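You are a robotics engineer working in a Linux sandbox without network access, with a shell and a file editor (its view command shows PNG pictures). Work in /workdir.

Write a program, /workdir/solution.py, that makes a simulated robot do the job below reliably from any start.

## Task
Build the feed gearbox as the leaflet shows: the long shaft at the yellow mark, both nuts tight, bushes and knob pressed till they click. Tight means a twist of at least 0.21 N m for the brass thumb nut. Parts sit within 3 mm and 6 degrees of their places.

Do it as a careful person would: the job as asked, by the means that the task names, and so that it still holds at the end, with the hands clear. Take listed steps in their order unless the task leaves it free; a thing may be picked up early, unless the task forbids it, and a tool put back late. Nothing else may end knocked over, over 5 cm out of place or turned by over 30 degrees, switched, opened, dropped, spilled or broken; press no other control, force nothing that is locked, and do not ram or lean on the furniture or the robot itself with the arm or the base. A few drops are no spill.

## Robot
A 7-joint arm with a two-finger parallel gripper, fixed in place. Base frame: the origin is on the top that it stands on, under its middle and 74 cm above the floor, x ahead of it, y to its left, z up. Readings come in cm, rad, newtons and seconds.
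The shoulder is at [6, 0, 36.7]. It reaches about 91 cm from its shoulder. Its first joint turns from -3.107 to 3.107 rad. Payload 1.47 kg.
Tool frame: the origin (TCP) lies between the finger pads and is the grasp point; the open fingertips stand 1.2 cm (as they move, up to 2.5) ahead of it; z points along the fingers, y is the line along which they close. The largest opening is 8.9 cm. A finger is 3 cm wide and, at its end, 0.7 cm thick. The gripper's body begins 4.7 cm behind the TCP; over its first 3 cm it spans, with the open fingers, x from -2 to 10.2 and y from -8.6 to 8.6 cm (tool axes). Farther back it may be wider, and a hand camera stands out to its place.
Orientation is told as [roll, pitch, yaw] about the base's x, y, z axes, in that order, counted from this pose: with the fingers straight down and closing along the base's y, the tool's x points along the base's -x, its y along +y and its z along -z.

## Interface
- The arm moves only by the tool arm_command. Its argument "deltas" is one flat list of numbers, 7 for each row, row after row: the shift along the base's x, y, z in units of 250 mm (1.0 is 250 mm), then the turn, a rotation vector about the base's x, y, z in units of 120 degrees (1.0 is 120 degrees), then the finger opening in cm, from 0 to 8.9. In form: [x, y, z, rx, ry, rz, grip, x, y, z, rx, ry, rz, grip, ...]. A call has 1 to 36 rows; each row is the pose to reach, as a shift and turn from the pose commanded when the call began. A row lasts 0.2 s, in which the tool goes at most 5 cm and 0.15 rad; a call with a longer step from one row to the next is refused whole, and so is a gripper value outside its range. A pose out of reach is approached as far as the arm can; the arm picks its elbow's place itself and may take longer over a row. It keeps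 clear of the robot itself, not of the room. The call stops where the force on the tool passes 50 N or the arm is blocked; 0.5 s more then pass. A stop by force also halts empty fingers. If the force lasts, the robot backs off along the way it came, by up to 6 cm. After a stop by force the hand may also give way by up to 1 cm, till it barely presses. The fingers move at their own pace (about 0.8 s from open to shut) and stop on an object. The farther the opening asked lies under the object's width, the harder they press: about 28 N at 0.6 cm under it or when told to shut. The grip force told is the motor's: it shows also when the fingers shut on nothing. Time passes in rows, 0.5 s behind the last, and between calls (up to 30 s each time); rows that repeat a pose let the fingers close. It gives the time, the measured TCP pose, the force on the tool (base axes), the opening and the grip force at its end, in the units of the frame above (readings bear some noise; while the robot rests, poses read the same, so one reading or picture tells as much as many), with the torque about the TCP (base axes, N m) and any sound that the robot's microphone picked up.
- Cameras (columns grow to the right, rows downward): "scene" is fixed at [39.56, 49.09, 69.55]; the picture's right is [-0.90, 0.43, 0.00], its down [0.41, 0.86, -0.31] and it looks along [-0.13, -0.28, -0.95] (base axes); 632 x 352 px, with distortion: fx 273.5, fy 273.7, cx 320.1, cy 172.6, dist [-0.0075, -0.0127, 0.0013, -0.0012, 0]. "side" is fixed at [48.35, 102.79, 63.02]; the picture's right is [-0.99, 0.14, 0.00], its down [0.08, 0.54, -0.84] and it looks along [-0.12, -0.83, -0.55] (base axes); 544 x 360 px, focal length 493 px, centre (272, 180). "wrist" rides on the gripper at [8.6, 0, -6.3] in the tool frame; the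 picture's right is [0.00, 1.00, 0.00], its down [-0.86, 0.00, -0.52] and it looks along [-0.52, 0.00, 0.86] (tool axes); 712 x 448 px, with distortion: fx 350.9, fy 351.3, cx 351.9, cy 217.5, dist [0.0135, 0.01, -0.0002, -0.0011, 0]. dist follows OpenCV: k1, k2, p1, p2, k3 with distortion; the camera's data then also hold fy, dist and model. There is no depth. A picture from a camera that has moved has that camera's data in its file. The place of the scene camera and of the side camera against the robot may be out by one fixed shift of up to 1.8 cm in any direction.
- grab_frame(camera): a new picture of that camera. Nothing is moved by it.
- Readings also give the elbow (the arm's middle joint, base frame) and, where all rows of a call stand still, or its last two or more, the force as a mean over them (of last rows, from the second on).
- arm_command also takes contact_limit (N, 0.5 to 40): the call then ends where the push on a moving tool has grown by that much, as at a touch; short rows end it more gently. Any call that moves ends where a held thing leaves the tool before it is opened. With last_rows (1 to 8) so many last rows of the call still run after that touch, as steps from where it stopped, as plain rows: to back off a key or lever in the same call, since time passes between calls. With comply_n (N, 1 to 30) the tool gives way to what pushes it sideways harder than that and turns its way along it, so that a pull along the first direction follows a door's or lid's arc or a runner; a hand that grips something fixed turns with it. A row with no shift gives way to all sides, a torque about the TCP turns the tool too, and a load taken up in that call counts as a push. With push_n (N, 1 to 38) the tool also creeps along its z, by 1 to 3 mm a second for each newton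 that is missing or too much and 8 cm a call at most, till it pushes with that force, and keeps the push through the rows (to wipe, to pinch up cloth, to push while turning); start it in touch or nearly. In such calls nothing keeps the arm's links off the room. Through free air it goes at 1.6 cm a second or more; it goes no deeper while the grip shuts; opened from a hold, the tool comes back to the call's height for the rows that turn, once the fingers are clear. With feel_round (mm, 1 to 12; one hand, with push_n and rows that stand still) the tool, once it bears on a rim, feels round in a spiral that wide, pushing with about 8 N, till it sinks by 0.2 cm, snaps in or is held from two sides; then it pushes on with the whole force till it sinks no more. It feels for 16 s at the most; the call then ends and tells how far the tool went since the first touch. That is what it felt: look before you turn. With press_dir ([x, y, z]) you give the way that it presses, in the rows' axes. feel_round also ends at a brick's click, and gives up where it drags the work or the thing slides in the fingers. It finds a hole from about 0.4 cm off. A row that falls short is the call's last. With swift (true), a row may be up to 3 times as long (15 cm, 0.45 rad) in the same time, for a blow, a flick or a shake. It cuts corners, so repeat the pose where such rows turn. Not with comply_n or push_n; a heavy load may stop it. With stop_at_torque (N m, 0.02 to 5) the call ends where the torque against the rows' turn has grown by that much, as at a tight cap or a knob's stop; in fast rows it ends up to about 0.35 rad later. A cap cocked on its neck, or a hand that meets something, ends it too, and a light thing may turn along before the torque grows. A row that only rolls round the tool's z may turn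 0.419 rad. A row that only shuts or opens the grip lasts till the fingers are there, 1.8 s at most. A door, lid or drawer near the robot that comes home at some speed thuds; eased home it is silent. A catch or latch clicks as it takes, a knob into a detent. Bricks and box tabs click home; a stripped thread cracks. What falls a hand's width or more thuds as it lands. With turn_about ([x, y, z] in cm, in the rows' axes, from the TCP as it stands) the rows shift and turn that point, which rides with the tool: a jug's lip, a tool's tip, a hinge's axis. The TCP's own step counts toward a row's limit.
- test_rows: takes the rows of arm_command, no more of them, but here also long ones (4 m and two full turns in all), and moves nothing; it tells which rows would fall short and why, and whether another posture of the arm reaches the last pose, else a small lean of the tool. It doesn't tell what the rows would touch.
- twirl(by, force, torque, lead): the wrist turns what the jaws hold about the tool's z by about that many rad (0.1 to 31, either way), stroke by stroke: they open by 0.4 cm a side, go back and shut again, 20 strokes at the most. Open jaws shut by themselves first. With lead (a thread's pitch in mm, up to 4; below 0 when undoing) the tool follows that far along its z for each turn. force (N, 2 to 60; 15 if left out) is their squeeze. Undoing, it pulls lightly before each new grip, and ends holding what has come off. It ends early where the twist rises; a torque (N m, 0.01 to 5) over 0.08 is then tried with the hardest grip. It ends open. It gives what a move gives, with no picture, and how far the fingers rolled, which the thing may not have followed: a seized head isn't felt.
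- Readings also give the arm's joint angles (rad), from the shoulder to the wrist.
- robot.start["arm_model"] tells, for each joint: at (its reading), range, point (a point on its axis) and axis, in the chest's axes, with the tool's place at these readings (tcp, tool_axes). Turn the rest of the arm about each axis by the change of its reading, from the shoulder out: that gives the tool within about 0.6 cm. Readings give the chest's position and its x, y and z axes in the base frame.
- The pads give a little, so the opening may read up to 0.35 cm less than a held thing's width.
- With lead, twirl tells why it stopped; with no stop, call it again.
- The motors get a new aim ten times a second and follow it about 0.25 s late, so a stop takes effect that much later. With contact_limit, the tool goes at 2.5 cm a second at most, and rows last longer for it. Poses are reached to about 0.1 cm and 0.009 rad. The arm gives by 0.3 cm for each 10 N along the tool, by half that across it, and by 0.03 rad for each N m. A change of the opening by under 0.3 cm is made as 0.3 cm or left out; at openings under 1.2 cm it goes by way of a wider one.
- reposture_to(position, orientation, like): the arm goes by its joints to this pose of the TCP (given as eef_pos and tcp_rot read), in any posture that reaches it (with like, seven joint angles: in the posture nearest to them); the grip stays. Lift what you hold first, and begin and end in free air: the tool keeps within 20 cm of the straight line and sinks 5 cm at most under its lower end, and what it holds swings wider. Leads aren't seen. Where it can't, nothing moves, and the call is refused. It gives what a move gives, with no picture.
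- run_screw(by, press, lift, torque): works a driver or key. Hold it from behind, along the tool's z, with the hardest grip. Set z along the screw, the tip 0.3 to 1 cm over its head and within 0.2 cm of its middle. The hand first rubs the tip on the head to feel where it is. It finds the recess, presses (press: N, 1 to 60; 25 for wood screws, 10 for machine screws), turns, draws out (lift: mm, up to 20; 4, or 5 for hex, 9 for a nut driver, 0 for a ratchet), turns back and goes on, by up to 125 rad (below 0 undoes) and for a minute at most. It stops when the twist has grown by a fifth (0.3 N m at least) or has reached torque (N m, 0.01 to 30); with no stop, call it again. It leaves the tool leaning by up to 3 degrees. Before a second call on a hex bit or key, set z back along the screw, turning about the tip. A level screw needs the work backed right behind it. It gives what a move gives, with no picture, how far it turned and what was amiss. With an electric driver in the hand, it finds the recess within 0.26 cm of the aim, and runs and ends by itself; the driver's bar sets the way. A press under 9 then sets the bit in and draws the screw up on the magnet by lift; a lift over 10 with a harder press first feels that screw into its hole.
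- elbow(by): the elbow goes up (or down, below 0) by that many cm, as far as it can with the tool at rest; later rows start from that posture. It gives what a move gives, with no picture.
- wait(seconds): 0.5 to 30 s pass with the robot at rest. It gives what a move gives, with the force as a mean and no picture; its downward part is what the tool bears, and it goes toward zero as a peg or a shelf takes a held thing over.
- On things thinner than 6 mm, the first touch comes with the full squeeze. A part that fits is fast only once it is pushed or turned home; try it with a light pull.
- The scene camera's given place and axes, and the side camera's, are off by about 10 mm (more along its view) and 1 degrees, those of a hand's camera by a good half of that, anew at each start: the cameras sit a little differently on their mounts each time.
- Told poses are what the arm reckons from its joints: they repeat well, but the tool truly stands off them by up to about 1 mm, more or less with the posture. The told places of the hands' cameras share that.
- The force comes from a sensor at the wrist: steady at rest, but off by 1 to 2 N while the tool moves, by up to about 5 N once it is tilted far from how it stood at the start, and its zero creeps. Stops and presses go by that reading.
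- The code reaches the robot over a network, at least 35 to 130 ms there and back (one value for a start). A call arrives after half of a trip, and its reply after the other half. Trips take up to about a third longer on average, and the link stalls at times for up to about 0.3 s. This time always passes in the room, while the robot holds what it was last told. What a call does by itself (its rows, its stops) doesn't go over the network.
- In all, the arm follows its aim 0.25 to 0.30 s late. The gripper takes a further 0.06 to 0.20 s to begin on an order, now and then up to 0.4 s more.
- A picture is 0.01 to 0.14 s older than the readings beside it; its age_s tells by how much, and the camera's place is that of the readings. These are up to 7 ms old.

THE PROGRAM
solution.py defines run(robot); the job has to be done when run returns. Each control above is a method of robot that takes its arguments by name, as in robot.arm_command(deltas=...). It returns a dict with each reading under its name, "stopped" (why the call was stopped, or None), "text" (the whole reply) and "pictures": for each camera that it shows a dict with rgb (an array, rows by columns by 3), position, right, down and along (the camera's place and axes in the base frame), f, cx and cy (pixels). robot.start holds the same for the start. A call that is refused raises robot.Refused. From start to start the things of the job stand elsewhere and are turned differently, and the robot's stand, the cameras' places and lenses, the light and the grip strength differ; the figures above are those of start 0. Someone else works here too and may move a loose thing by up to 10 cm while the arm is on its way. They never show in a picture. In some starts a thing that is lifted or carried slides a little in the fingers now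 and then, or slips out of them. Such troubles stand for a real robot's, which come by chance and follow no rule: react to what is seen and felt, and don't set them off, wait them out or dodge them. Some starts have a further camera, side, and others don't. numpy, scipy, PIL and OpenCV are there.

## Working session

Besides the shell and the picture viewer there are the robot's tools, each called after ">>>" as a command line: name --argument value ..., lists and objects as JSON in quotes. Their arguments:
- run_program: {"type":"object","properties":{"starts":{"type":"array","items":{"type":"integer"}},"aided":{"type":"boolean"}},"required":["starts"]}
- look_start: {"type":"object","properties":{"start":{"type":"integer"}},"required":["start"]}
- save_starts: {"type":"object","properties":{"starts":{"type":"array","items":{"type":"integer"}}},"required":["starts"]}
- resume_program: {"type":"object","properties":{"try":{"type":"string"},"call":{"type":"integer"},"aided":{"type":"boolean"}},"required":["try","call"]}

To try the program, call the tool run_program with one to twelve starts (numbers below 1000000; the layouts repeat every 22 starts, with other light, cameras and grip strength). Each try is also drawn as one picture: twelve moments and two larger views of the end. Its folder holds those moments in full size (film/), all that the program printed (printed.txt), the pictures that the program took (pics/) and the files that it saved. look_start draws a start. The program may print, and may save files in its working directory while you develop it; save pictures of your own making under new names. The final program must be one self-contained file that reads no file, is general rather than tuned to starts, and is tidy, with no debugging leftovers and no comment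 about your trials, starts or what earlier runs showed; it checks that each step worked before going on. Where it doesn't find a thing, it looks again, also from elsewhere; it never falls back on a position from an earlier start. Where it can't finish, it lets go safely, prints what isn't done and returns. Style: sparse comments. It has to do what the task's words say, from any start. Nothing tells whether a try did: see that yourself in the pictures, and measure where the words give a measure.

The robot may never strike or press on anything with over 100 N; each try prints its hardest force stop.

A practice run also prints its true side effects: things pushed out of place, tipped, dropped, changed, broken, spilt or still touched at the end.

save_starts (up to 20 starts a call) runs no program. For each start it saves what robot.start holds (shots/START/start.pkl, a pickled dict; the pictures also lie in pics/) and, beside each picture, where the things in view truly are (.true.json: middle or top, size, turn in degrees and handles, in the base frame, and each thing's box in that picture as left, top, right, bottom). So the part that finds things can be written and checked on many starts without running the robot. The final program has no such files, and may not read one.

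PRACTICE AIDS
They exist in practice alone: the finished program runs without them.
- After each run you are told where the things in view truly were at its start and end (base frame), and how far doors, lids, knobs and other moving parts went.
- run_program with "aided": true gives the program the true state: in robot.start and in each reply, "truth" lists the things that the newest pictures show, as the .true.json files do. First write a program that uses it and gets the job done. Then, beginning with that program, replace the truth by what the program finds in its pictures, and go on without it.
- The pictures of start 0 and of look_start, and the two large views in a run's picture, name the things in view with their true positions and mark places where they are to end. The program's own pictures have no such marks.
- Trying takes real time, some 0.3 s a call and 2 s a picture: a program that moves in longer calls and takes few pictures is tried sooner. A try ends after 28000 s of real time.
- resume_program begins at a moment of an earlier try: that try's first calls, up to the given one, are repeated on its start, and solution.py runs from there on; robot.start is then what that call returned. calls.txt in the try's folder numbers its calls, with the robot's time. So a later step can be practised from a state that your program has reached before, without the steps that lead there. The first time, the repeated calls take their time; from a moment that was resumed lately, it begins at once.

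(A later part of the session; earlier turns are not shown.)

```bash
cd /workdir && cat src/e_arm.py src/f_hand.py
```

```text
def skin(low, high, step):
    """Points on the faces of a box."""
    axes = [np.linspace(a, b, max(2, math.ceil((b - a) / step) + 1)) for a, b in zip(low, high)]
    grid = np.stack(np.meshgrid(*axes), -1).reshape(-1, 3)
    return grid[((grid == low) | (grid == high)).any(1)]


@lru_cache(None)
def hand_points(opening):
    """The outside of the fingers, the gripper, the camera and the wrist, in the tool's axes."""
    finger = skin((-1, 0, 0), (1, 1, 1), 0.34)[:, :2]
    finger = np.unique(finger[(abs(finger[:, 0]) == 1) | (finger[:, 1] % 1 == 0)], axis=0)
    parts = [skin((-3.9, -5.7, -15.5), (3.9, 5.7, -8), 1.5), skin((-2, -5.7, -8), (2, 5.7, -4.7), 0.9),
             skin((-6, -2, -13), (-3.5, 2, -8), 1.3), skin((3, -2.2, -10.5), (11.5, 2.2, -6), 1.1)]
    parts += [circle(16) * 4.4 - z * UP for z in range(16, 27, 2)]
    for depth in (0, 0.3, 0.6, 1, 1.5, 2, 2.6, 3.2, 3.8, 4.4, 5, 5.7, 6.5, 7.5, 8.5, 10):
        thickness = np.interp(depth, [0, 1, 3.5, 5, 6.5], [0.7, 1.3, 2.0, 3.3, 4.4])
        layer = np.c_[1.5 * finger[:, 0], opening / 2 + thickness * finger[:, 1], np.full(len(finger), -depth)]
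        parts += [layer * [1, side, 1] + fingertip(opening) * UP for side in (-1, 1)]
    return np.vstack(parts)


class Kinematics:
    def __init__(self, start):
        model, chest = start['arm_model'], np.array(start['chest position'], float)
        self.at, self.limits = np.array(model['at']), np.array(model['range'])
        self.points, self.axes = np.array(model['point']) + chest, np.array(model['axis'], float)
        self.axes /= norm(self.axes)[:, None]
        self.tool = Pose(np.array(model['tcp']) + chest, np.array(model['tool_axes'], float).T)

    def forward(self, q):
        link, points, axes = ORIGIN, [], []
        for point, axis, turn in zip(self.points, self.axes, rot(self.axes * (q - self.at)[:, None])):
            points.append(link(point))
            axes.append(link.R @ axis)
            link = link @ Pose(point - turn @ point, turn)
        return link @ self.tool, np.array(points), np.array(axes)

    def solve(self, pose):
        """The joint angles with the elbow upright, or None near a limit or with the arm stretched or leaning back."""
        wrist = pose(0, 0, -24.7)
        if norm(wrist - SHOULDER) > 73:
            return None
        q = np.array([azimuth(wrist), 0.4, 0, 2.0, 0, 0.8, wrap(azimuth(wrist) - pose.yaw - PI)])
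        stiff = np.array([0, 0, 9e-4, 0, 1e-6, 0, 0])
        for _ in range(40):
            tool, points, axes = self.forward(q)
            error = np.r_[(pose.p - tool.p) / 20, rotvec(pose.R @ tool.R.T)]
            jacobian = np.r_[np.cross(axes, tool.p - points).T / 20, axes.T]
            step = np.linalg.solve(jacobian.T @ jacobian + np.diag(stiff + 1e-4), jacobian.T @ error - stiff * q)
            q = q + step * min(1, 0.4 / (abs(step).max() + 1e-9))
            if abs(step).max() < 2e-3:
                break
        q[6] = wrap(q[6])
        spare = np.minimum(q - self.limits[:, 0], self.limits[:, 1] - q)
        easy = (spare > [0.1, 0.1, 2.5, 0.08, 1, 0.1, 0.3]).all() and q[1] > -0.7 and q[3] > 0.75
        return q if easy and norm(error) < 0.005 else None


class Arm:
    def __init__(self, robot):
        self.robot, self.state = robot, robot.start
        self.kinematics = Kinematics(robot.start)
        self.aim, self.opening, self.mount, self.clicked = self.tool, 8.9, np.zeros(6), False

    @property
    def tool(self):
        turn = Rotation.from_euler('xyz', self.state['tcp_rot']).as_matrix()
        return Pose(np.array(self.state['eef_pos'], float), turn @ TOOL_DOWN)

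    @property
    def width(self):
        return max(self.state['gripper_width'], 0)

    def call(self, control, aim=None, **arguments):
        """Runs a control. Tells whether it ran to its end."""
        self.state = getattr(self.robot, control)(**arguments)
        self.clicked |= any(line.startswith('heard') and ('snap' in line or 'click' in line)
                            for line in self.state['text'].splitlines())
        through = not self.state['stopped'] and 'out of reach' not in self.state['text']
        self.aim = aim if aim and through else self.tool
        return through

    def rows(self, poses, **options):
        deltas = [np.r_[(pose.p - self.aim.p) / 25, rotvec(pose.R @ self.aim.R.T) / (120 * DEG), self.opening]
                  for pose in poses]
        aim = None if 'push_n' in options else poses[-1]
        return self.call('arm_command', aim, deltas=np.ravel(deltas).tolist(), **options)

    def move(self, pose, step=2.5, **options):
        start, turn = self.aim, rotvec(pose.R @ self.aim.R.T)
        count = max(1, math.ceil(norm(pose.p - start.p) / step), math.ceil(norm(turn) / 0.1))
        poses = [Pose(start.p + (pose.p - start.p) * share, rot(turn * share) @ start.R)
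                 for share in np.linspace(0, 1, count + 1)[1:]] + [pose]
        return all(self.rows(poses[i:i + 36], **options) for i in range(0, len(poses), 36))

    def stay(self, count=2, **options):
        return self.rows([self.aim] * count, **options)

    def grip(self, opening):
        self.opening = float(np.clip(opening, 0, 8.9))
        self.stay(3)

    def jump(self, pose, q):
        angles = Rotation.from_matrix(pose.R @ TOOL_DOWN).as_euler('xyz')
        if not self.call('reposture_to', pose, position=pose.p.tolist(), orientation=angles.tolist(), like=q.tolist()):
            raise Trouble('the arm was stopped on its way')

    def look(self):
        for _ in range(4):
            before = self.tool
            self.stay()
            if norm(self.tool(CAMERA_IN_TOOL) - before(CAMERA_IN_TOOL)) < 0.15:
                break
        return View(self.robot.grab_frame(camera='wrist')['pictures']['wrist'], self.tool, self.width, self.mount)


# For each kind: its width between the pads, and how far above its bottom the fingertips reach.
GRIPS = {BUSH: (2.4, 1.6), WASHER: (2.4, -0.15), SPACER: (2.0, 0.35), NUT: (2.8, 0.42), KNOB: (3.0, 1.2),
         SMALL_GEAR: (3.37, 0.4), LARGE_GEAR: (5.4, 0.4), SHORT_SHAFT: (1.1, 3.2), LONG_SHAFT: (1.1, 3.2),
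         BRIDGE: (3.0, 0.25)}
SHAFTS = (SHORT_SHAFT, LONG_SHAFT)
TILTS = np.array([0, 8, -8, 16, -16, 24, -24, 32, -32, 40]) * DEG
DETOURS = ((6, 0), (16, 0), (6, 10), (16, 18), (28, 8))
HOVER, RELEASE = 12.5, 0.7
Grasp = namedtuple('Grasp', 'tool near hover opening')


def cheapest(options):
    """Each option yields its costs one by one while it is checked, and returns a result if it passes."""
    queue = [(0.0, i, option) for i, option in enumerate(options)]
    while queue:
        cost, i, option = heapq.heappop(queue)
        try:
            heapq.heappush(queue, (cost + next(option), i, option))
        except StopIteration as end:
            if end.value:
                return cost, end.value
    return math.inf, None


def headings(part):
    """The headings at which the pads meet flats, two teeth, or just the round side."""
    kind, yaw = part.kind, part.pose.yaw
    if kind.teeth:
        return yaw + (np.arange(kind.teeth) + 0.5) * 2 * PI / kind.teeth
    if kind in SHAFTS:
        return yaw + (np.arange(6) + 0.5) * PI / 3
    return yaw + np.arange(2) * PI if kind.bar else np.arange(36) * PI / 18


def grasp_pose(part, heading, tilt, offset):
    width, reach = GRIPS[part.kind]
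    axes = tool_axes(heading, tilt)
    tool = Pose(part.pose(0, 0, reach) - axes @ [offset, 0, fingertip(width)], axes)
    lowest = min(tool(x, 0, fingertip(width - 0.3))[2] for x in (-1.5, 1.5))
    return tool.moved(UP * max(0, (-0.1 if part.kind is WASHER else 0.2) - lowest))


def wrist_turn(tool):
    return abs(wrap(azimuth(tool.p) - tool.yaw - PI))


class Hand:
    """Plans and makes the arm's moves about the bench."""

    def __init__(self, arm, bench):
        self.arm, self.bench = arm, bench
        self.held, self.hold = None, None

    def posture(self, tool):
        q = self.arm.kinematics.solve(tool)
        if q is not None:
            joints = self.arm.kinematics.forward(q)[1]
            if self.bench.lookup(self.bench.room, joints[4:5]).min() > 6 and distance(joints[2:4], POLE).min() > 6:
                return q
        return None

    def can_follow(self, *tools):
        """Whether the arm gets along these poses in straight lines without swinging its elbow."""
        halfway = [Pose((a.p + b.p) / 2, a.R) for a, b in zip(tools, tools[1:])]
        return all(q is not None and abs(q[4]) < 0.8 for q in map(self.posture, [*tools, *halfway]))

    def clear_between(self, q0, q1):
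        gauge, points = self.bench.gauge(self.held), hand_points(round(self.arm.width, 1))[::3]
        if self.held:
            points = np.vstack([points] + [corners(shape, 0) for shape in Part(self.held.kind, self.hold).solids()])
        return all(gauge(self.arm.kinematics.forward(q0 + (q1 - q0) * share)[0](points))
                   > min(1.5, 0.3 + 8 * min(share, 1 - share))
                   for share in np.linspace(0, 1, 6 + int(8 * abs(q1 - q0).max()))[1:-1])

    def route(self, goal):
        """The stops of a clear way by the joints, each with its posture, or None."""
        def detours(pose):
            inward = -yawed(azimuth(pose.p))[:, 0]
            return [pose.moved(up * UP + back * inward) for up, back in DETOURS]

        poses = [self.arm.aim, goal] + detours(self.arm.aim) + detours(goal)
        posture = lru_cache(None)(lambda i: self.posture(poses[i]) if i else np.array(self.arm.state['joint angles']))
        clear = lru_cache(None)(lambda i, j: self.clear_between(posture(i), posture(j)))

        def option(*stops):
            yield sum(10 + norm(poses[i].p - poses[j].p) for i, j in zip((0, *stops), stops))
            if all(posture(i) is not None for i in stops) and all(map(clear, (0, *stops), stops)):
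                return [(poses[i], posture(i)) for i in stops]

        first, last = np.arange(2, len(poses)).reshape(2, -1)
        ways = [()] + [(i,) for i in (*first, *last)] + list(product(first, last))
        return cheapest(option(*way, 1) for way in ways)[1]

    def try_travel(self, tool):
        stops = self.route(tool)
        try:
            for stop in stops or ():
                self.arm.jump(*stop)
        except self.arm.robot.Refused:
            return False
        return bool(stops)

    def travel(self, tool):
        if not self.try_travel(tool):
            raise Trouble('there is no clear way for the arm')

    def look_at(self, target, away, heading=None, pitch=88):
        """A view of the target, from as nearly above as the arm can manage."""
        usual = azimuth(target) + PI if heading is None else heading
        gauge, points = self.bench.gauge(), hand_points(round(self.arm.width, 1))
        options = product((0, -12, 12, -24, 24, -36), (0, 30, -30, 60, -60, 90, -90, 130, -130), away + np.array([0, 6, 14]))
        for lean, turn, far in sorted(options, key=lambda o: abs(o[0]) + 0.15 * abs(o[1]) + 2.5 * o[2]):
            axes = tool_axes(usual + turn * DEG, (pitch + lean - 59) * DEG)
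            tool = Pose(target - axes @ (CAMERA_IN_TOOL + far * np.array([-0.52, 0, 0.86])), axes)
            if gauge(tool(points)) > 1.5 and self.posture(tool) is not None and self.try_travel(tool):
                return self.arm.look()
        raise Trouble('there is no place to look from')

    def placing(self, part, hold, targets):
        """The cheapest of the targets, each a cost and a pose of the part."""
        gauge, width = self.bench.gauge(part), GRIPS[part.kind][0]

        def option(cost, target):
            tool = target @ hold.inverse()
            yield cost + 0.3 * wrist_turn(tool)
            gap = min(gauge(tool(hand_points(opening))) for opening in (width, width + RELEASE))
            if gap > 0.12:
                yield 4 * max(0, 0.6 - gap)
                if self.can_follow(tool, tool.moved(UP * (HOVER - target.p[2]))):
                    return target

        return cheapest(option(*target) for target in targets)

    def plan_grasp(self, part, later):
        """The cheapest grasp; `later` gives the cost of what follows from a way of holding the part."""
        kind, (width, reach), gauge, costs = part.kind, GRIPS[part.kind], self.bench.gauge(part), {}
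        low, height = kind.height - reach + 1.2, max(HOVER - part.pose.p[2], kind.height - reach + 2)

        def option(heading, tilt, offset):
            along = offset - np.clip(tilt / (30 * DEG), -0.8, 0.8)
            yield 4 * abs(tilt) + abs(offset) * (0.5 if kind.bar else 2)
            tool = grasp_pose(part, heading, tilt, along)
            if (abs(along) > 0.9 and not kind.bar) or tool(11.5, 0, -6)[2] < 0.8 or norm(tool(0, 0, -24.7) - SHOULDER) > 71:
                return None
            yield 0.2 * wrist_turn(tool) + 3 * sum(norm(rotvec(tool.R @ other.R.T)) < 0.3 for other in part.failed)
            gap, extra = max((min(gauge(tool(hand_points(width + extra))), 0.7) + 0.5 * extra, extra) for extra in (1.1, 0.6))
            gap = min(gap - 0.5 * extra, gauge(tool(hand_points(width))))
            if gap < 0.1:
                return None
            yield 5 * max(0, 0.7 - gap) + 2 * (1.1 - extra)
            if self.posture(tool) is None:
                return None
            hold = tool.inverse() @ (part.pose if kind.teeth or kind.bar or kind in SHAFTS else upright(*part.pose.p, heading))
            key = tuple(np.r_[hold.p, hold.R[0]].round(2))
            if key not in costs:
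                costs[key] = later(hold)
            yield costs[key]
            back = tool.R[:, 2] / tool.R[2, 2]
            for first, second in [(UP, UP), (UP, back)] + [(back, back)] * bool(part.pose.p[2] < 0.3):
                near = tool.moved(first * low)
                path = [near.moved(second * (height - low) * share) for share in (0, 0.5, 1)]
                clear = all(gauge(pose(hand_points(width + extra))) > 0.15 for pose in path)
                if clear and self.can_follow(tool, near, path[-1]):
                    return Grasp(tool, near, path[-1], width + extra)

        offsets = (0, 1.5, -1.5, 3, -3, 4.5, -4.5) if kind.bar else (0, 0.4, -0.4, 0.8, -0.8)
        grasp = cheapest(option(*choice) for choice in product(headings(part), TILTS, offsets))[1]
        if not grasp:
            raise Trouble(f'the {kind.name} cannot be grasped where it is')
        return grasp

    def pick(self, part, later):
        arm, width = self.arm, GRIPS[part.kind][0]
        grasp = self.plan_grasp(part, later)
        note('grasp', part.kind.name, grasp.tool.p, grasp.tool.yaw / DEG, grasp.tool.lean / DEG, grasp.opening)
        tool, near, hover = (part.pose.inverse() @ pose for pose in grasp[:3])
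        part.failed += (grasp.tool,)
        self.travel(grasp.hover)
        arm.grip(grasp.opening)
        if not arm.move(grasp.near, contact_limit=6):
            raise Trouble(f'something is in the way of the {part.kind.name}')
        self.bench.locate(part, arm.look(), 0.32)
        tag('near', part)
        arm.move(part.pose @ near)
        for _ in range(2):
            arm.move(part.pose @ tool, 0.4, contact_limit=4)
            if norm(arm.aim.p - part.pose(tool.p)) < 0.25:
                break
        else:
            raise Trouble(f'the fingers met something beside the {part.kind.name}')
        arm.grip(width - 0.8)
        if not -0.35 < arm.width - width < 0.25:
            raise Trouble(f'the fingers missed the {part.kind.name}')
        self.held, self.hold = part, Pose(arm.tool.local(part.pose.p) * [1, 0, 1], tool.R.T)
        part.failed = part.failed[:-1]
        tag('gripped', Part(part.kind, arm.tool @ self.hold), arm.look())
        arm.move(part.pose @ near, 1.0)
        arm.move(part.pose @ hover)
        self.check_held()

    def check_held(self):
        if self.arm.width < GRIPS[self.held.kind][0] - 0.55:
            raise Trouble(f'the {self.held.kind.name} slipped out of the fingers')

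    def check_hold(self):
        """Looks whether the part has slid in the fingers."""
        view, kind = self.arm.look(), self.held.kind
        self.check_held()
        tag('held', Part(kind, view.tool @ self.hold))
        hold, score = fit_held(kind, self.hold, view, 0.3)
        note('hold', hold.p - self.hold.p, rotvec(hold.R @ self.hold.R.T)[1] / DEG, score, edge_score(kind, [view.tool @ self.hold], [view])[0])

    def put(self, pose, step=0.2, limit=6):
        """Takes the held part to a pose, or as far as it goes. Returns the height of its bottom."""
        self.arm.move(pose @ self.hold.inverse(), step, contact_limit=limit)
        self.check_held()
        return (self.arm.tool @ self.hold).p[2]

    def sink(self, pose, z):
        """Lowers the held part till it stays caught or rests at about z."""
        last, height = math.inf, self.put(pose.at_height(z - 0.3), limit=3)
        while z + 0.1 < height < last - 0.1:
            last, height = height, self.put(pose.at_height(z - 0.3))
        note('sink', z, height, self.bench.housing.local((self.arm.tool @ self.hold).p)[:2])
        return height

    def seat(self, pose, z, nudges):
        """Lowers the part to z. Where it catches, it is lifted and tried with the nudges for that height."""
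        level, attempt = math.inf, pose
        while (height := self.sink(attempt, z)) > z + 0.5:
            if height < level - 0.3:
                level, pose, ways = height, attempt, iter(nudges(height))
            nudge = next(ways, None)
            if not nudge:
                return None
            self.put(attempt.at_height(height + 0.2))
            attempt = nudge(pose)
            self.put(attempt.at_height(height + 0.2))
        return attempt

    def bring(self, targets, z):
        """Carries the held part to height z over the best target, if one can be reached."""
        target = self.placing(self.held, self.hold, targets)[1]
        if not target or not self.try_travel(target.at_height(HOVER) @ self.hold.inverse()):
            return None
        self.put(target.at_height(z), 2, 8)
        return target

    def let_go(self):
        self.arm.grip(self.arm.width + RELEASE)
        self.held = None
        self.rise()

    def rise(self):
        arm = self.arm
        arm.move(arm.aim.moved(UP * 1.5), 0.75)
        tops = [arm.aim.moved(way * max(HOVER + 2.5 - arm.aim.p[2], 0)) for way in (UP, arm.aim.R[:, 2] / arm.aim.R[2, 2])]
        arm.move(next((top for top in tops if self.can_follow(arm.aim, top)), arm.aim))

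    def press(self, top, heading):
        """Presses on a point with the closed fingertips till something clicks."""
        arm = self.arm
        tool = Pose(top + UP * fingertip(0), tool_axes(heading))
        arm.grip(0)
        self.travel(tool.moved(UP * max(HOVER - top[2], 3)))
        arm.move(tool.moved(UP * 1.2), contact_limit=8)
        arm.move(tool.moved(UP * -0.3), 0.15, contact_limit=3)
        note('touch', arm.tool.p[2] - tool.p[2])
        for force in (15, 25, 32, 38):
            if not arm.clicked:
                arm.stay(5, push_n=force)
        note('pressed', arm.tool.p[2] - tool.p[2], arm.clicked)
        self.rise()
```

```bash
cd /workdir && cat src/g_job.py dev/tail.py
```

```text
# Heights of each part's bottom: where it ends, and where it first meets its place.
Step = namedtuple('Step', 'kind at seat entry')
LOWER, UPPER, SHOULDERS = 3.3, 4.9, 6.5
TIPS = {A: 10.0, B: 7.9, C: 7.9}
STEPS = ([Step(BUSH, at, 1.05, PLATE_Z) for at in (A, B, C)]
         + [Step(kind, at, 1.02, LOWER) for kind, at in ((LONG_SHAFT, A), (SHORT_SHAFT, B), (SHORT_SHAFT, C))]
         + [Step(kind, at, LOWER, TIPS[at]) for kind, at in ((SMALL_GEAR, A), (LARGE_GEAR, B), (SPACER, C))]
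         + [Step(kind, at, UPPER, TIPS[at]) for kind, at in ((SPACER, A), (SMALL_GEAR, B), (LARGE_GEAR, C))]
         + [Step(WASHER, at, SHOULDERS, TIPS[at]) for at in (A, B, C)]
         + [Step(BRIDGE, B, 7.0, TIPS[A])] + [Step(NUT, at, 8.0, 8.7) for at in STUDS] + [Step(KNOB, A, 8.72, TIPS[A])])
LOOSE = (BUSH, SPACER, NUT, KNOB, SMALL_GEAR, LARGE_GEAR, BRIDGE)
SURVEY = ((-24, 10), (-6, 12), (12, 12), (30, 10), (30, -8), (10, -8), (-8, -8), (-28, -8))
AROUND = ((0, 95), (80, 59), (0, 55), (-80, 59))
SHIFTS = ((0.2, 0), (-0.2, 0), (0, 0.18), (0, -0.18), (0.4, 0), (-0.4, 0), (0.25, 0.18), (-0.25, -0.18),
          (0.25, -0.18), (-0.25, 0.18), (0.6, 0), (-0.6, 0), (0.8, 0), (-0.8, 0))
TWISTS = (3, -3, 6, -6, 9, -9, 14, -14, 20, -20, 27, -27)
NUT_TORQUE, NUT_PITCH_MM = 0.3, 1.25
PARKING_COST = 3.0


def turns_of(pose, count=24):
    return [pose @ upright(0, 0, 0, 2 * PI * i / count) for i in range(count)]


class Job:
    def __init__(self, robot):
        self.arm = Arm(robot)
        self.hand = Hand(self.arm, Bench(ORIGIN))
        self.fitted = {}

    @property
    def bench(self):
        return self.hand.bench

    def find_housing(self):
        for bearing, radius in ((20, 48), (55, 48), (-15, 48), (20, 62), (90, 48), (-50, 48)):
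            axes = tool_axes(bearing * DEG + PI, 20 * DEG)
            camera = upright(*SHOULDER[:2], 48, bearing * DEG)(radius, 0, 0)
            if self.hand.try_travel(Pose(camera - axes @ CAMERA_IN_TOOL, axes)):
                view = self.arm.look()
                housing = find_housing(view)
                if housing:
                    return view, housing
        raise Trouble('the housing is nowhere to be seen')

    def calibrate(self, views):
        guesses = [(view, find_housing(view)) for view in views]
        self.arm.mount, housing, misfit = calibrate(*zip(*[pair for pair in guesses if pair[1]]))
        note('calibrated', self.arm.mount, housing.p, housing.yaw / DEG, misfit)
        for view in views:
            view.correct(self.arm.mount)
        self.hand.bench = Bench(housing)
        return housing

    def survey(self):
        return [self.hand.look_at(self.bench.housing(x, y, 0), 42) for x, y in SURVEY]

    def look_around(self, target, away):
        usual = azimuth(target) + PI
        return [self.hand.look_at(target, away, usual + turn * DEG, pitch) for turn, pitch in AROUND]

    def set_up(self):
        self.arm.grip(0)
        first, housing = self.find_housing()
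        self.hand.bench = Bench(housing)
        views = [first] + self.survey()
        housing = self.calibrate(views)
        close = [self.hand.look_at(housing(0, y, PLATE_Z), away, housing.yaw + turn * DEG, pitch) for y, away, turn, pitch
                 in ((5, 25, 180, 68), (-3, 25, 180, 68), (0, 22, 270, 59), (0, 22, 90, 64))]
        housing = self.calibrate(views + close + close)
        bench, self.first_views = self.bench, views[1:]
        bench.fixtures = bench.take_stock(views, (RACK, STRIP))
        for fixture in bench.fixtures:
            if fixture.kind is RACK:
                bench.parts += [Part(kind, fixture.pose @ upright(x, 0, 0.6), home=fixture)
                                for x, kind in ((0, LONG_SHAFT), (-4.8, SHORT_SHAFT), (4.8, SHORT_SHAFT))]
            else:
                bench.parts += [Part(WASHER, fixture.pose @ upright(x, 0, 1.9), home=fixture) for x in (-5.5, 0, 5.5)]
        self.list_parts(views)

    def list_parts(self, views):
        bench = self.bench
        known, bench.parts = bench.parts, [part for part in bench.parts if part.pose.p[2] > 0.3]
        wanted = Counter(step.kind for step in STEPS) - Counter(part.kind for part in bench.parts)
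        for part in bench.take_stock(views, [kind for kind in wanted if kind not in SHAFTS]):
            if wanted[part.kind] > 0:
                wanted[part.kind] -= 1
                part.failed = sum((old.failed for old in known if norm(old.pose.p - part.pose.p) < 1), ())
                bench.parts.append(part)
        bench.carve(views)
        note('found', [(p.kind.name, bench.housing.local(p.pose.p)[:2].round(1).tolist()) for p in bench.parts if not p.fitted], 'missing', [k.name for k in +wanted])

    def inspect(self, part):
        view = self.hand.look_at(part.pose(0, 0, part.kind.height), 28 if part.kind.bar else 23)
        tag('inspect', part)
        self.bench.locate(part, view, 0.4)
        if part.kind.teeth:
            part.pose = face_flat(part.kind, part.pose, view)

    def shaft(self, step):
        return next(part for done, part in self.fitted.items() if done.kind in SHAFTS and done.at == step.at)

    def meshing(self, step, yaw):
        """The nearest yaw at which a gear's teeth fall between those of its mate."""
        for done, mate in self.fitted.items():
            if done.kind.teeth and done.seat == step.seat:
                line = self.bench.housing.yaw + (0 if step.at > done.at else PI)
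                phase = mate.kind.teeth * (mate.pose.yaw - line) + step.kind.teeth * (yaw - line - PI) - PI
                return yaw - wrap(phase) / step.kind.teeth
        return yaw

    def targets(self, step, hold):
        """The poses in which a part that is held like this may be let go, with their costs."""
        place = self.bench.housing @ upright(step.at, 0, step.seat + {WASHER: 0.35, BUSH: 0.2, NUT: 0.3}.get(step.kind, 0))
        if hold.lean > (0.04 if step.kind is NUT else 17 * DEG) or (step.kind is NUT and abs(hold.p[0]) > 0.15):
            return []
        if step.kind.teeth:
            turns = [(yaw, self.meshing(step, yaw)) for yaw in self.shaft(step).pose.yaw + np.arange(6) * PI / 3]
            return [(abs(meshed - yaw) * (20 if step.seat == UPPER else 1), upright(*place.p, meshed))
                    for yaw, meshed in turns]
        return [(0, pose) for pose in turns_of(place, 2 if step.kind.bar else 24)]

    def nudges(self, step, height):
        """Small changes of a part's pose that may free it where it has caught."""
        along = yawed(self.arm.aim.yaw)[:2, :2]
        if height > step.entry - 0.6:
            return [lambda pose, shift=shift: pose.moved(np.r_[along @ shift, 0]) for shift in SHIFTS]
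        if step.kind.teeth:
            return [lambda pose, turn=turn: pose @ upright(0, 0, 0, turn * DEG) for turn in TWISTS]
        if step.kind.bar:
            pivot = self.bench.housing @ upright(A, 0)
            return [lambda pose, turn=turn: pivot @ upright(0, 0, 0, turn * DEG) @ pivot.inverse() @ pose
                    for turn in (0.8, -0.8, 1.6, -1.6)]
        return [lambda pose, shift=shift: pose.moved(np.r_[along @ shift / 2, 0]) for shift in SHIFTS[:4]]

    def park(self):
        """Stands the held part on an open stretch of the mat."""
        hand, part = self.hand, self.hand.held
        for spot in self.bench.open_spots(part):
            target = hand.bring([(0, pose) for pose in turns_of(upright(*spot))], 1.0)
            if target and hand.sink(target, 0) < 0.7:
                part.pose, part.home = target, None
                return hand.let_go()
        raise Trouble(f'there is no room to put the {part.kind.name} down')

    def insert(self, step, target):
        """Lowers the held part onto its seat. Returns its pose there, or None if it stays caught."""
        hand, nudges = self.hand, partial(self.nudges, step)
        if step.kind.teeth:
            turn = wrap(self.shaft(step).pose.yaw - target.yaw, PI / 3)
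            note('turn', turn / DEG)
            target = target @ upright(0, 0, 0, turn)
            hand.put(target.at_height(step.entry + 0.5))
            target = hand.seat(target, step.seat + 1.62, nudges)
            if not target:
                return None
            target = target @ upright(0, 0, 0, self.meshing(step, target.yaw) - target.yaw)
            hand.put(target.at_height(step.seat + 1.32))
        return hand.seat(target, {WASHER: step.seat + 0.6, NUT: step.entry}.get(step.kind, step.seat), nudges)

    def tighten(self):
        arm, start = self.arm, self.arm.tool.p[2]
        self.hand.held = None
        for _ in range(4):
            arm.call('twirl', by=31, force=15, torque=NUT_TORQUE, lead=NUT_PITCH_MM)
            arm.opening = arm.width
            if arm.state['stopped']:
                break
        tight = 'torque asked' in (arm.state['stopped'] or '') and start - arm.tool.p[2] > 0.3
        self.hand.rise()
        if not tight:
            raise Trouble('the thumb nut did not come tight')

    def attempt(self, step):
        hand, housing = self.hand, self.bench.housing
        parts = [part for part in self.bench.parts if part.kind is step.kind and not part.fitted]
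        if not parts:
            raise Trouble(f'no {step.kind.name} is to be seen')
        part = min(parts, key=lambda part: norm(part.pose.p - housing.p) + 100 * len(part.failed))
        self.inspect(part)
        hand.pick(part, lambda hold: min(PARKING_COST + hold.lean, hand.placing(part, hold, self.targets(step, hold))[0]))
        target = hand.bring(self.targets(step, hand.hold), step.entry + 0.7)
        if not target:
            return self.park()
        hand.check_hold()
        self.arm.clicked = False
        pose = self.insert(step, target)
        if not pose:
            raise Trouble(f'the {step.kind.name} does not go into its place')
        part.pose = upright(*housing(step.at, 0, step.seat), pose.yaw)
        if step.kind is NUT:
            self.tighten()
        else:
            hand.let_go()
        if step.kind.teeth:
            self.shaft(step).pose = upright(*self.shaft(step).pose.p, pose.yaw)
        if step.kind in (BUSH, KNOB):
            hand.press(part.pose(0, 0, step.kind.height), min(housing.yaw + np.array([0, PI]), key=lambda heading: abs(wrap(azimuth(part.pose.p) - heading - PI))))
            if not self.arm.clicked:
                raise Trouble(f'the {step.kind.name} did not click')
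        part.fitted, self.fitted[step] = True, part

    def recover(self):
        hand = self.hand
        if hand.held and self.arm.width > GRIPS[hand.held.kind][0] - 0.55:
            hand.put((self.arm.aim @ hand.hold).at_height(HOVER), 1, 15)
            self.park()
        else:
            if hand.held:
                self.bench.parts.remove(hand.held)
                tag('lost', hand.held, self.arm.look())
            hand.let_go()
        self.list_parts(self.survey())

    def do(self, step):
        for _ in range(3):
            try:
                self.attempt(step)
            except Trouble as trouble:
                note('TROUBLE', trouble)
                self.recover()
            if step in self.fitted:
                return
        raise Trouble(f'the {step.kind.name} could not be fitted')


import pickle, traceback, time
LOG = open('log.txt', 'w'); META = []; COUNT = [0]
KINDS = {k.name: k for k in list(GRIPS) + [RACK, STRIP]}
def fmt(x):
    if isinstance(x, np.ndarray): return str(np.round(x.astype(float), 3 if abs(x).max() < 2 else 2).tolist())
    if isinstance(x, (float, np.floating)): return f'{x:.2f}'
    return str(x)
def note(*a): LOG.write('   ' + ' '.join(map(fmt, a)) + '\n'); LOG.flush()
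def tag(name, part, view=None):
    META[-1].update(tag=name, kind=part.kind.name, pose=(part.pose.p, part.pose.R))
class Proxy:
    def __init__(s, r): s.r = r; s.start = r.start; s.Refused = r.Refused; s.last = ''
    def __getattr__(s, n):
        def call(**k):
            try: o = getattr(s.r, n)(**k)
            except s.r.Refused as e: LOG.write(f'REFUSED {n} {e}\n'); raise
            COUNT[0] += 1
            if n == 'grab_frame':
                a = JOB.arm
                META.append(dict(pic={x: y for x, y in o['pictures']['wrist'].items() if x != 'rgb'}, png=cv2.imencode('.png', o['pictures']['wrist']['rgb'])[1], tool=(a.tool.p, a.tool.R), w=a.width, mount=a.mount, tag='', call=COUNT[0], truth=o.get('truth')))
                LOG.write(f'#{COUNT[0]} look {len(META) - 1}\n')
            else:
                extra = [l.replace('the force on the tool changed by as much as was asked', 'TOUCH').split('; the commanded')[0] for l in o['text'].split('\n') if not l.startswith(('clock', 'eef_pos', 'tcp_rot', 'force', 'mean force', 'wrist_torque', 'gripper_width', 'grip_force', 'joint angles', 'elbow', 'chest', 'joints allow', 'hardest press', 'stops so far'))]
                opts = {x: y for x, y in k.items() if x not in ('deltas', 'position', 'orientation', 'like')}
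                LOG.write(f"#{COUNT[0]} {n[:4]} {opts or ''} t{o['clock']:.0f} p{o['eef_pos']} yaw{o['tcp_rot'][2] / DEG:.1f} F{o['force']} Tz{o['wrist_torque'][2]} w{o['gripper_width']} q{' '.join(f'{x:.1f}' for x in o['joint angles']) if n == 'reposture_to' or abs(o['joint angles'][2]) > 0.15 else ''} {' | '.join(extra)}\n")
            LOG.flush(); s.last = n
            return o
        return call
class Pk(pickle.Pickler):
    def persistent_id(s, o):
        if isinstance(o, Kind): return ('k', o.name)
        if isinstance(o, Proxy): return ('r', '')
        if isinstance(o, type) and o.__name__ in ('Pose', 'Step', 'Part', 'Job', 'Arm', 'Hand', 'Bench', 'Kinematics', 'Grasp', 'View'): return ('c', o.__name__)
class Up(pickle.Unpickler):
    def persistent_load(s, i): return KINDS[i[1]] if i[0] == 'k' else s.robot if i[0] == 'r' else globals()[i[1]]
def snapshot(i):
    for v in getattr(JOB, 'first_views', ()): v.__dict__.pop('colours', 0); v.__dict__.pop('slopes', 0)
    st = JOB.arm.state; JOB.arm.state = {k: v for k, v in st.items() if k != 'pictures'}
    Pk(open(f'state{i}.pkl', 'wb')).dump((JOB, COUNT[0])); JOB.arm.state = st
    LOG.write(f'==== step {i} {STEPS[i].kind.name if i < len(STEPS) else "end"} after call {COUNT[0]} wall {time.strftime("%H:%M:%S")}\n')
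def run(robot):
    global JOB
    robot = Proxy(robot); t0 = time.process_time()
    try:
        if RESUME:
            u = Up(open(f'/workdir/runs/{RESUME}/state{FIRST}.pkl', 'rb')); u.robot = robot; JOB, COUNT[0] = u.load()
        else:
            JOB = Job(robot); JOB.set_up()
        if LAST < 0: return drops()
        for i in range(FIRST, LAST):
            snapshot(i); JOB.do(STEPS[i])
        snapshot(LAST)
    except Exception:
        LOG.write(traceback.format_exc()); print(traceback.format_exc()[-400:])
    finally:
        pickle.dump(META, open('meta.pkl', 'wb'))
    print('cpu', round(time.process_time() - t0))

def drops():
    snapshot(0); hand, arm, bench = JOB.hand, JOB.arm, JOB.bench
    rng = np.random.default_rng(int(abs(arm.mount[0]) * 1e6))
    for kind in (BUSH, WASHER, SPACER, NUT, KNOB, SMALL_GEAR, LARGE_GEAR, BRIDGE, SHAFTS[rng.integers(2)]):
        parts = [p for p in bench.parts if p.kind is kind and norm(p.pose.p[:2]) < 76]
        if not parts: continue
        part = parts[rng.integers(len(parts))]; z0 = part.pose.p[2]
        try:
            JOB.inspect(part); hand.pick(part, lambda hold: 0)
            held = arm.aim @ hand.hold; tilt = rng.uniform(0, 6 if kind.bar else 15) * DEG
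            R = rot(yawed(rng.uniform(0, 7))[:, 0] * tilt); mid = held(0, 0, kind.height / 2)
            z = rng.uniform(z0 + 3.5, 11)
            goal = Pose(np.r_[mid[:2], z + kind.height / 2] - R @ held.R @ [0, 0, kind.height / 2], R @ held.R) @ hand.hold.inverse()
            if hand.can_follow(arm.aim, goal) and bench.gauge(part)(goal(hand_points(5.0))) > 0.5: arm.move(goal)
            note('drop', kind.name, mid, z, tilt / DEG)
            hand.let_go()
        except Trouble as e:
            note('TROUBLE', e); hand.let_go()
        bench.parts.remove(part)
    arm.grip(0); views = []
    for before in JOB.first_views:
        hand.travel(before.tool); views.append(arm.look()); META[-1].update(tag='again')
    snapshot(1)
    for n, cloud in enumerate([c for c in bench.new_things(list(zip(views, JOB.first_views))) if len(c) > 14][:11]):
        note('cloud', cloud.mean(0), len(cloud))
        try:
            for v in JOB.look_around(cloud.mean(0), 22 if len(cloud) < 600 else 28): pass
            for m in META[-4:]: m.update(tag='around', cloud=cloud, n=n)
        except Trouble as e: note('TROUBLE', e)
```

```bash
cd /workdir && cat dev/lib.py dev/n5.py dev/dry.py; ls runs shots | head -80; ls runs/018_start0
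```

```text
import glob,pickle,sys,time
exec(''.join(open(f).read() for f in sorted(glob.glob('/workdir/src/*.py'))))
S=[1,2,4,6,7,8,13,14,15,16,18,19]
def load(s,mount=None):
    sh=pickle.load(open(f'/workdir/runs/007_start{s}/shots.pkl','rb'))
    return [View(x['pic'],Pose(x['p'],x['R']),x['w'],np.zeros(6) if mount is None else mount) for x in sh],sh
def truth(sh):
    T={}
    for x in sh:
        for t in x.get('truth',[]): T[(t['name'],tuple(t['centre']))]=t
    return list(T.values())
def save(name,im): cv2.imwrite('/workdir/v/'+name+'.png',np.clip(im,0,255).astype(np.uint8)[...,::-1] if im.ndim==3 else np.clip(im,0,255).astype(np.uint8))
def tile(ims,cols):
    h=max(i.shape[0] for i in ims); w=max(i.shape[1] for i in ims)
    ims=[np.pad(i if i.ndim==3 else np.dstack([i]*3),((0,h-i.shape[0]+2),(0,w-i.shape[1]+2),(0,0))) for i in ims]
    while len(ims)%cols: ims.append(ims[0]*0)
    return np.vstack([np.hstack(ims[j:j+cols]) for j in range(0,len(ims),cols)])
def loadcal(s):
    m,p,y=pickle.load(open('/workdir/dev/cal.pkl','rb'))[s]
    V,sh=load(s,m); return V,sh,upright(p[0],p[1],0,y)
M0=np.array([0.3994,0.404,0.7947,-0.0063,0.0003,-0.006])
def loadrun(path,m=M0):
    sh=pickle.load(open(f'/workdir/runs/{path}/shots.pkl','rb'))
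    return [View(x['pic'],Pose(x['p'],x['R']),x['w'],m) for x in sh]
def ortho(w,pose,hx,hy,z,k=60,gamma=.7,grid=True):
    u,v=np.meshgrid(np.arange(-hx*k,hx*k+1)/k,np.arange(hy*k,-hy*k-1,-1)/k)
    im=255*(np.clip(w.sample(w.rgb,w.project(pose(np.dstack([u,v,0*u+z])))),0,255)/255)**gamma
    im=np.ascontiguousarray(im)
    if grid:
        for x in np.arange(-int(hx),hx+.01,.5):
            for y in np.arange(-int(hy),hy+.01,.5): cv2.circle(im,(int(round((x+hx)*k)),int(round((hy-y)*k))),1 if (x%1 or y%1) else 2,(0,255,255),-1)
    return im
def vert(w,p,hx,z0,z1,k=60,gamma=.7):
    d=w.camera.p-np.r_[p[:2],0]; s=np.array([-d[1],d[0],0])/math.hypot(*d[:2])
    u,v=np.meshgrid(np.arange(-hx*k,hx*k+1)/k,np.arange(z1*k,z0*k-1,-1)/k)
    P=np.r_[p[:2],0]+u[...,None]*s+v[...,None]*UP
    im=np.ascontiguousarray(255*(np.clip(w.sample(w.rgb,w.project(P)),0,255)/255)**gamma)
    for x in np.arange(-int(hx),hx+.01,.5):
        for y in np.arange(math.ceil(z0),z1+.01,.5): cv2.circle(im,(int(round((x+hx)*k)),int(round((z1-y)*k))),1 if (x%1 or y%1) else 2,(0,255,255),-1)
    return im

KINDS={k.name:k for k in list(GRIPS)+[RACK,STRIP]}
def meta(run):
    M=pickle.load(open(f'/workdir/runs/{run}/meta.pkl','rb'))
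    for m in M: m['run']=run
    return M
def mview(m):
    pic=dict(m['pic'],rgb=cv2.imdecode(m['png'],1)); return View(pic,Pose(*m['tool']),max(m['w'],0),m['mount'])
def crop(v,p,half=70,k=2,kind=None,pose=None):
    c=v.project(np.array(p,float)); M=np.array([[k,0,k*(half-c[0])],[0,k,k*(half-c[1])]],float)
    im=np.ascontiguousarray(255*(np.clip(cv2.warpAffine(v.rgb,M,(2*half*k,2*half*k),flags=cv2.INTER_CUBIC),0,255)/255)**.7)
    if kind:
        for q in v.project(pose(kind.edges(pose,v)[0])): cv2.circle(im,tuple(int(round(x*16)) for x in k*(q-c+half)),12,(0,255,0),-1,cv2.LINE_8,4)
    return im

VERBOSE=[False]
def note(*a):
    if VERBOSE[0]: print('  ',*[np.round(x,2).tolist() if isinstance(x,(np.ndarray,float)) else x for x in a])
def tag(*a): pass
class Up(pickle.Unpickler):
    def persistent_load(s,i): return KINDS[i[1]] if i[0]=='k' else s.robot if i[0]=='r' else globals()[i[1]]
def state(run,i,robot=None):
    u=Up(open(f'/workdir/runs/{run}/state{i}.pkl','rb')); u.robot=robot; return u.load()[0]
exec(open('/workdir/dev/lib.py').read())
NAMES={'long gear shaft':LONG_SHAFT,'short gear shaft':SHORT_SHAFT,'shaft washer':WASHER,'small gear':SMALL_GEAR,'large gear':LARGE_GEAR,'gear spacer':SPACER,'gear bridge':BRIDGE,'flanged bush':BUSH}
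EXTRA={(0,1):KNOB,(0,2):NUT,(2,1):KNOB,(2,2):NUT,(4,2):KNOB,(6,1):KNOB,(7,2):KNOB,(7,3):NUT,(10,0):KNOB,(10,1):NUT,(11,1):KNOB,(12,1):KNOB,(12,6):NUT,(17,1):NUT}
def cases(starts):
  for s in starts:
    A=[m for m in meta(f'018_start{s}') if m['tag']=='around']
    T={(t['name'],tuple(t['centre'])):t for m in A for t in m['truth']}.values()
    for n in sorted({m['n'] for m in A}):
        ms=[m for m in A if m['n']==n]; c=ms[0]['cloud'].mean(0)
        t=min(T,key=lambda t:norm(np.array(t['centre'][:2])-c[:2])); d=norm(np.array(t['centre'][:2])-c[:2])
        if (s,n) in EXTRA: yield s,n,ms,c,EXTRA[s,n],None
        elif d<2.2: yield s,n,ms,c,NAMES[t['name']],t
if __name__=='__main__':
  ims=[]
  for s,n,ms,c,kind,t in cases([int(x) for x in sys.argv[2:]]):
    V=[mview(m) for m in ms]; t0=time.time()
    r=min(kind.radius,2.5); spot=c+UP*.4
    places=spot+np.mgrid[-r:r:.15,-r:r:.15,-1.0:1.6:.15].reshape(3,-1).T
    tot,pose,score,like=recognise(kind,spot,places,V); mid=pose(kind.middle)
    tilt=math.acos(np.clip(pose.R[2,2],-1,1))/DEG
    print(f'{s}.{n} {kind.name:12s} {score:.2f} {like:.2f} tilt {tilt:.0f}',(t['tilt'],(mid-t['centre']).round(2).tolist()) if t else mid.round(2),f'{time.time()-t0:.0f}s',flush=True)
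    im=crop(V[1],mid,55 if kind.radius<3.4 else 110,2,kind,pose); im=cv2.resize(im,(160,160),interpolation=cv2.INTER_AREA); cv2.putText(im,f'{s}.{n}',(2,12),0,.4,(255,255,255)); ims.append(im)
  save(sys.argv[1],tile(ims,8))
exec(open('/workdir/dev/lib.py').read())
import os
class Fake:
    class Refused(Exception): pass
    def __init__(s,start): s.start=start; s.n=0; s.jumps=0; s.bad=[]
    def out(s,pose,q,w):
        s.n+=1
        return dict(eef_pos=pose.p.tolist(),tcp_rot=Rotation.from_matrix(pose.R@TOOL_DOWN).as_euler('xyz').tolist(),gripper_width=w,stopped=None,text='heard: snap',**{'joint angles':q})
    def reposture_to(s,position,orientation,like):
        s.jumps+=1
        return s.out(Pose(np.array(position),Rotation.from_euler('xyz',orientation).as_matrix()@TOOL_DOWN),like,s.arm.width)
    def arm_command(s,deltas,**k):
        d=np.array(deltas[-7:]); a=s.arm.aim; pose=Pose(a.p+25*d[:3],rot(d[3:6]*120*DEG)@a.R)
        q=s.arm.kinematics.solve(pose)
        if q is None: s.bad.append(pose.p.round().tolist()); q=s.arm.state['joint angles']
        w=d[6]
        for width,_ in GRIPS.values():
            if abs(w+0.8-width)<1e-6: w=width; break
        return s.out(pose,list(q),w)
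Arm.look=lambda s:None
Bench.locate=lambda *a:None
face_flat=lambda k,p,v:p
Hand.check_hold=lambda *a:None
def _t(self): self.hand.held=None; self.hand.let_go()
Job.tighten=_t
Job.list_parts=lambda *a:None
Job.survey=lambda *a:None
def make(s):
    rb=Fake(pickle.load(open(f'shots/{s%22}/start.pkl','rb')))
    f=f'dev/dry{s}.pkl'
    J=Job(rb); rb.arm=J.arm
    if not os.path.exists(f):
        V,sh,H=loadcal(s); W=V[4:]+V[:1]; b=Bench(H)
        F=[Part(KINDS[n],Pose(p,R)) for n,p,R in pickle.load(open(f'dev/bench{s}.pkl','rb'))]
        b.fixtures=[p for p in F if p.kind in(RACK,STRIP)]; b.parts=[p for p in F if p not in b.fixtures]
        R=[p for p in F if p.kind is RACK][0]
        b.parts+=[Part(k,R.pose@upright(x,0,.6)) for x,k in((0,LONG_SHAFT),(-4.8,SHORT_SHAFT),(4.8,SHORT_SHAFT))]
        R=[p for p in F if p.kind is STRIP][0]
        b.parts+=[Part(WASHER,R.pose@upright(x,0,1.9)) for x in(-5.5,0,5.5)]
        b.carve(W)
        pickle.dump((tuple(H),[(p.kind.name,*p.pose) for p in b.fixtures+b.parts],b.heights,b.mat,b.top),open(f,'wb'))
    H,P,heights,mat,top=pickle.load(open(f,'rb')); b=J.hand.bench=Bench(Pose(*H)); b.set_heights(heights); b.mat,b.top=mat,top
    P=[Part(KINDS[n],Pose(p,R)) for n,p,R in P]; b.fixtures,b.parts=P[:2],P[2:]
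    J.arm.aim=Pose(np.array([40,20,30.]),tool_axes(PI+.5)); J.arm.state=rb.out(J.arm.aim,J.arm.kinematics.solve(J.arm.aim),8.9)
    return J,rb
def note(*a):
    if a[0]=='TROUBLE': print(f'[{a[1]}]',end=' ')
    if a[0]=='grasp' and a[4]>10: print(a[1],a[2][:2].round(),f't{a[4]:.0f}',end='; ')
    if a[0]=='sink' and a[1]==0: print('PARK',end='; ')
if __name__=='__main__':
  for s in [int(x) for x in sys.argv[1:]] or S:
    J,rb=make(s); t0=time.time(); print(s,end=': ')
    try:
        for st in STEPS: J.do(st)
    except Trouble as e: print('FAILED',e,end=' ')
    print('calls',rb.n,'jumps',rb.jumps,'bad',rb.bad,round(time.time()-t0),'s',flush=True)
runs:
002_start0
003_start0
004_start0
005_start0
006_start0
007_start1
007_start13
007_start14
007_start15
007_start16
007_start18
007_start19
007_start2
007_start4
007_start6
007_start7
007_start8
008_start0
009_start0
010_start0
011_start0
012_start0
013_start0
014_start0
015_start0
016_start1
016_start2
017_start1
017_start3
017_start5
017_start9
018_start0
018_start10
018_start11
018_start12
018_start17
018_start2
018_start4
018_start6
018_start7
018_start8

shots:
0
1
10
11
12
13
14
15
16
17
18
19
2
3
4
5
6
7
8
9
calls.txt
film
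film.png
log.txt
meta.pkl
pics
printed.txt
solution.py
state0.pkl
state1.pkl
```

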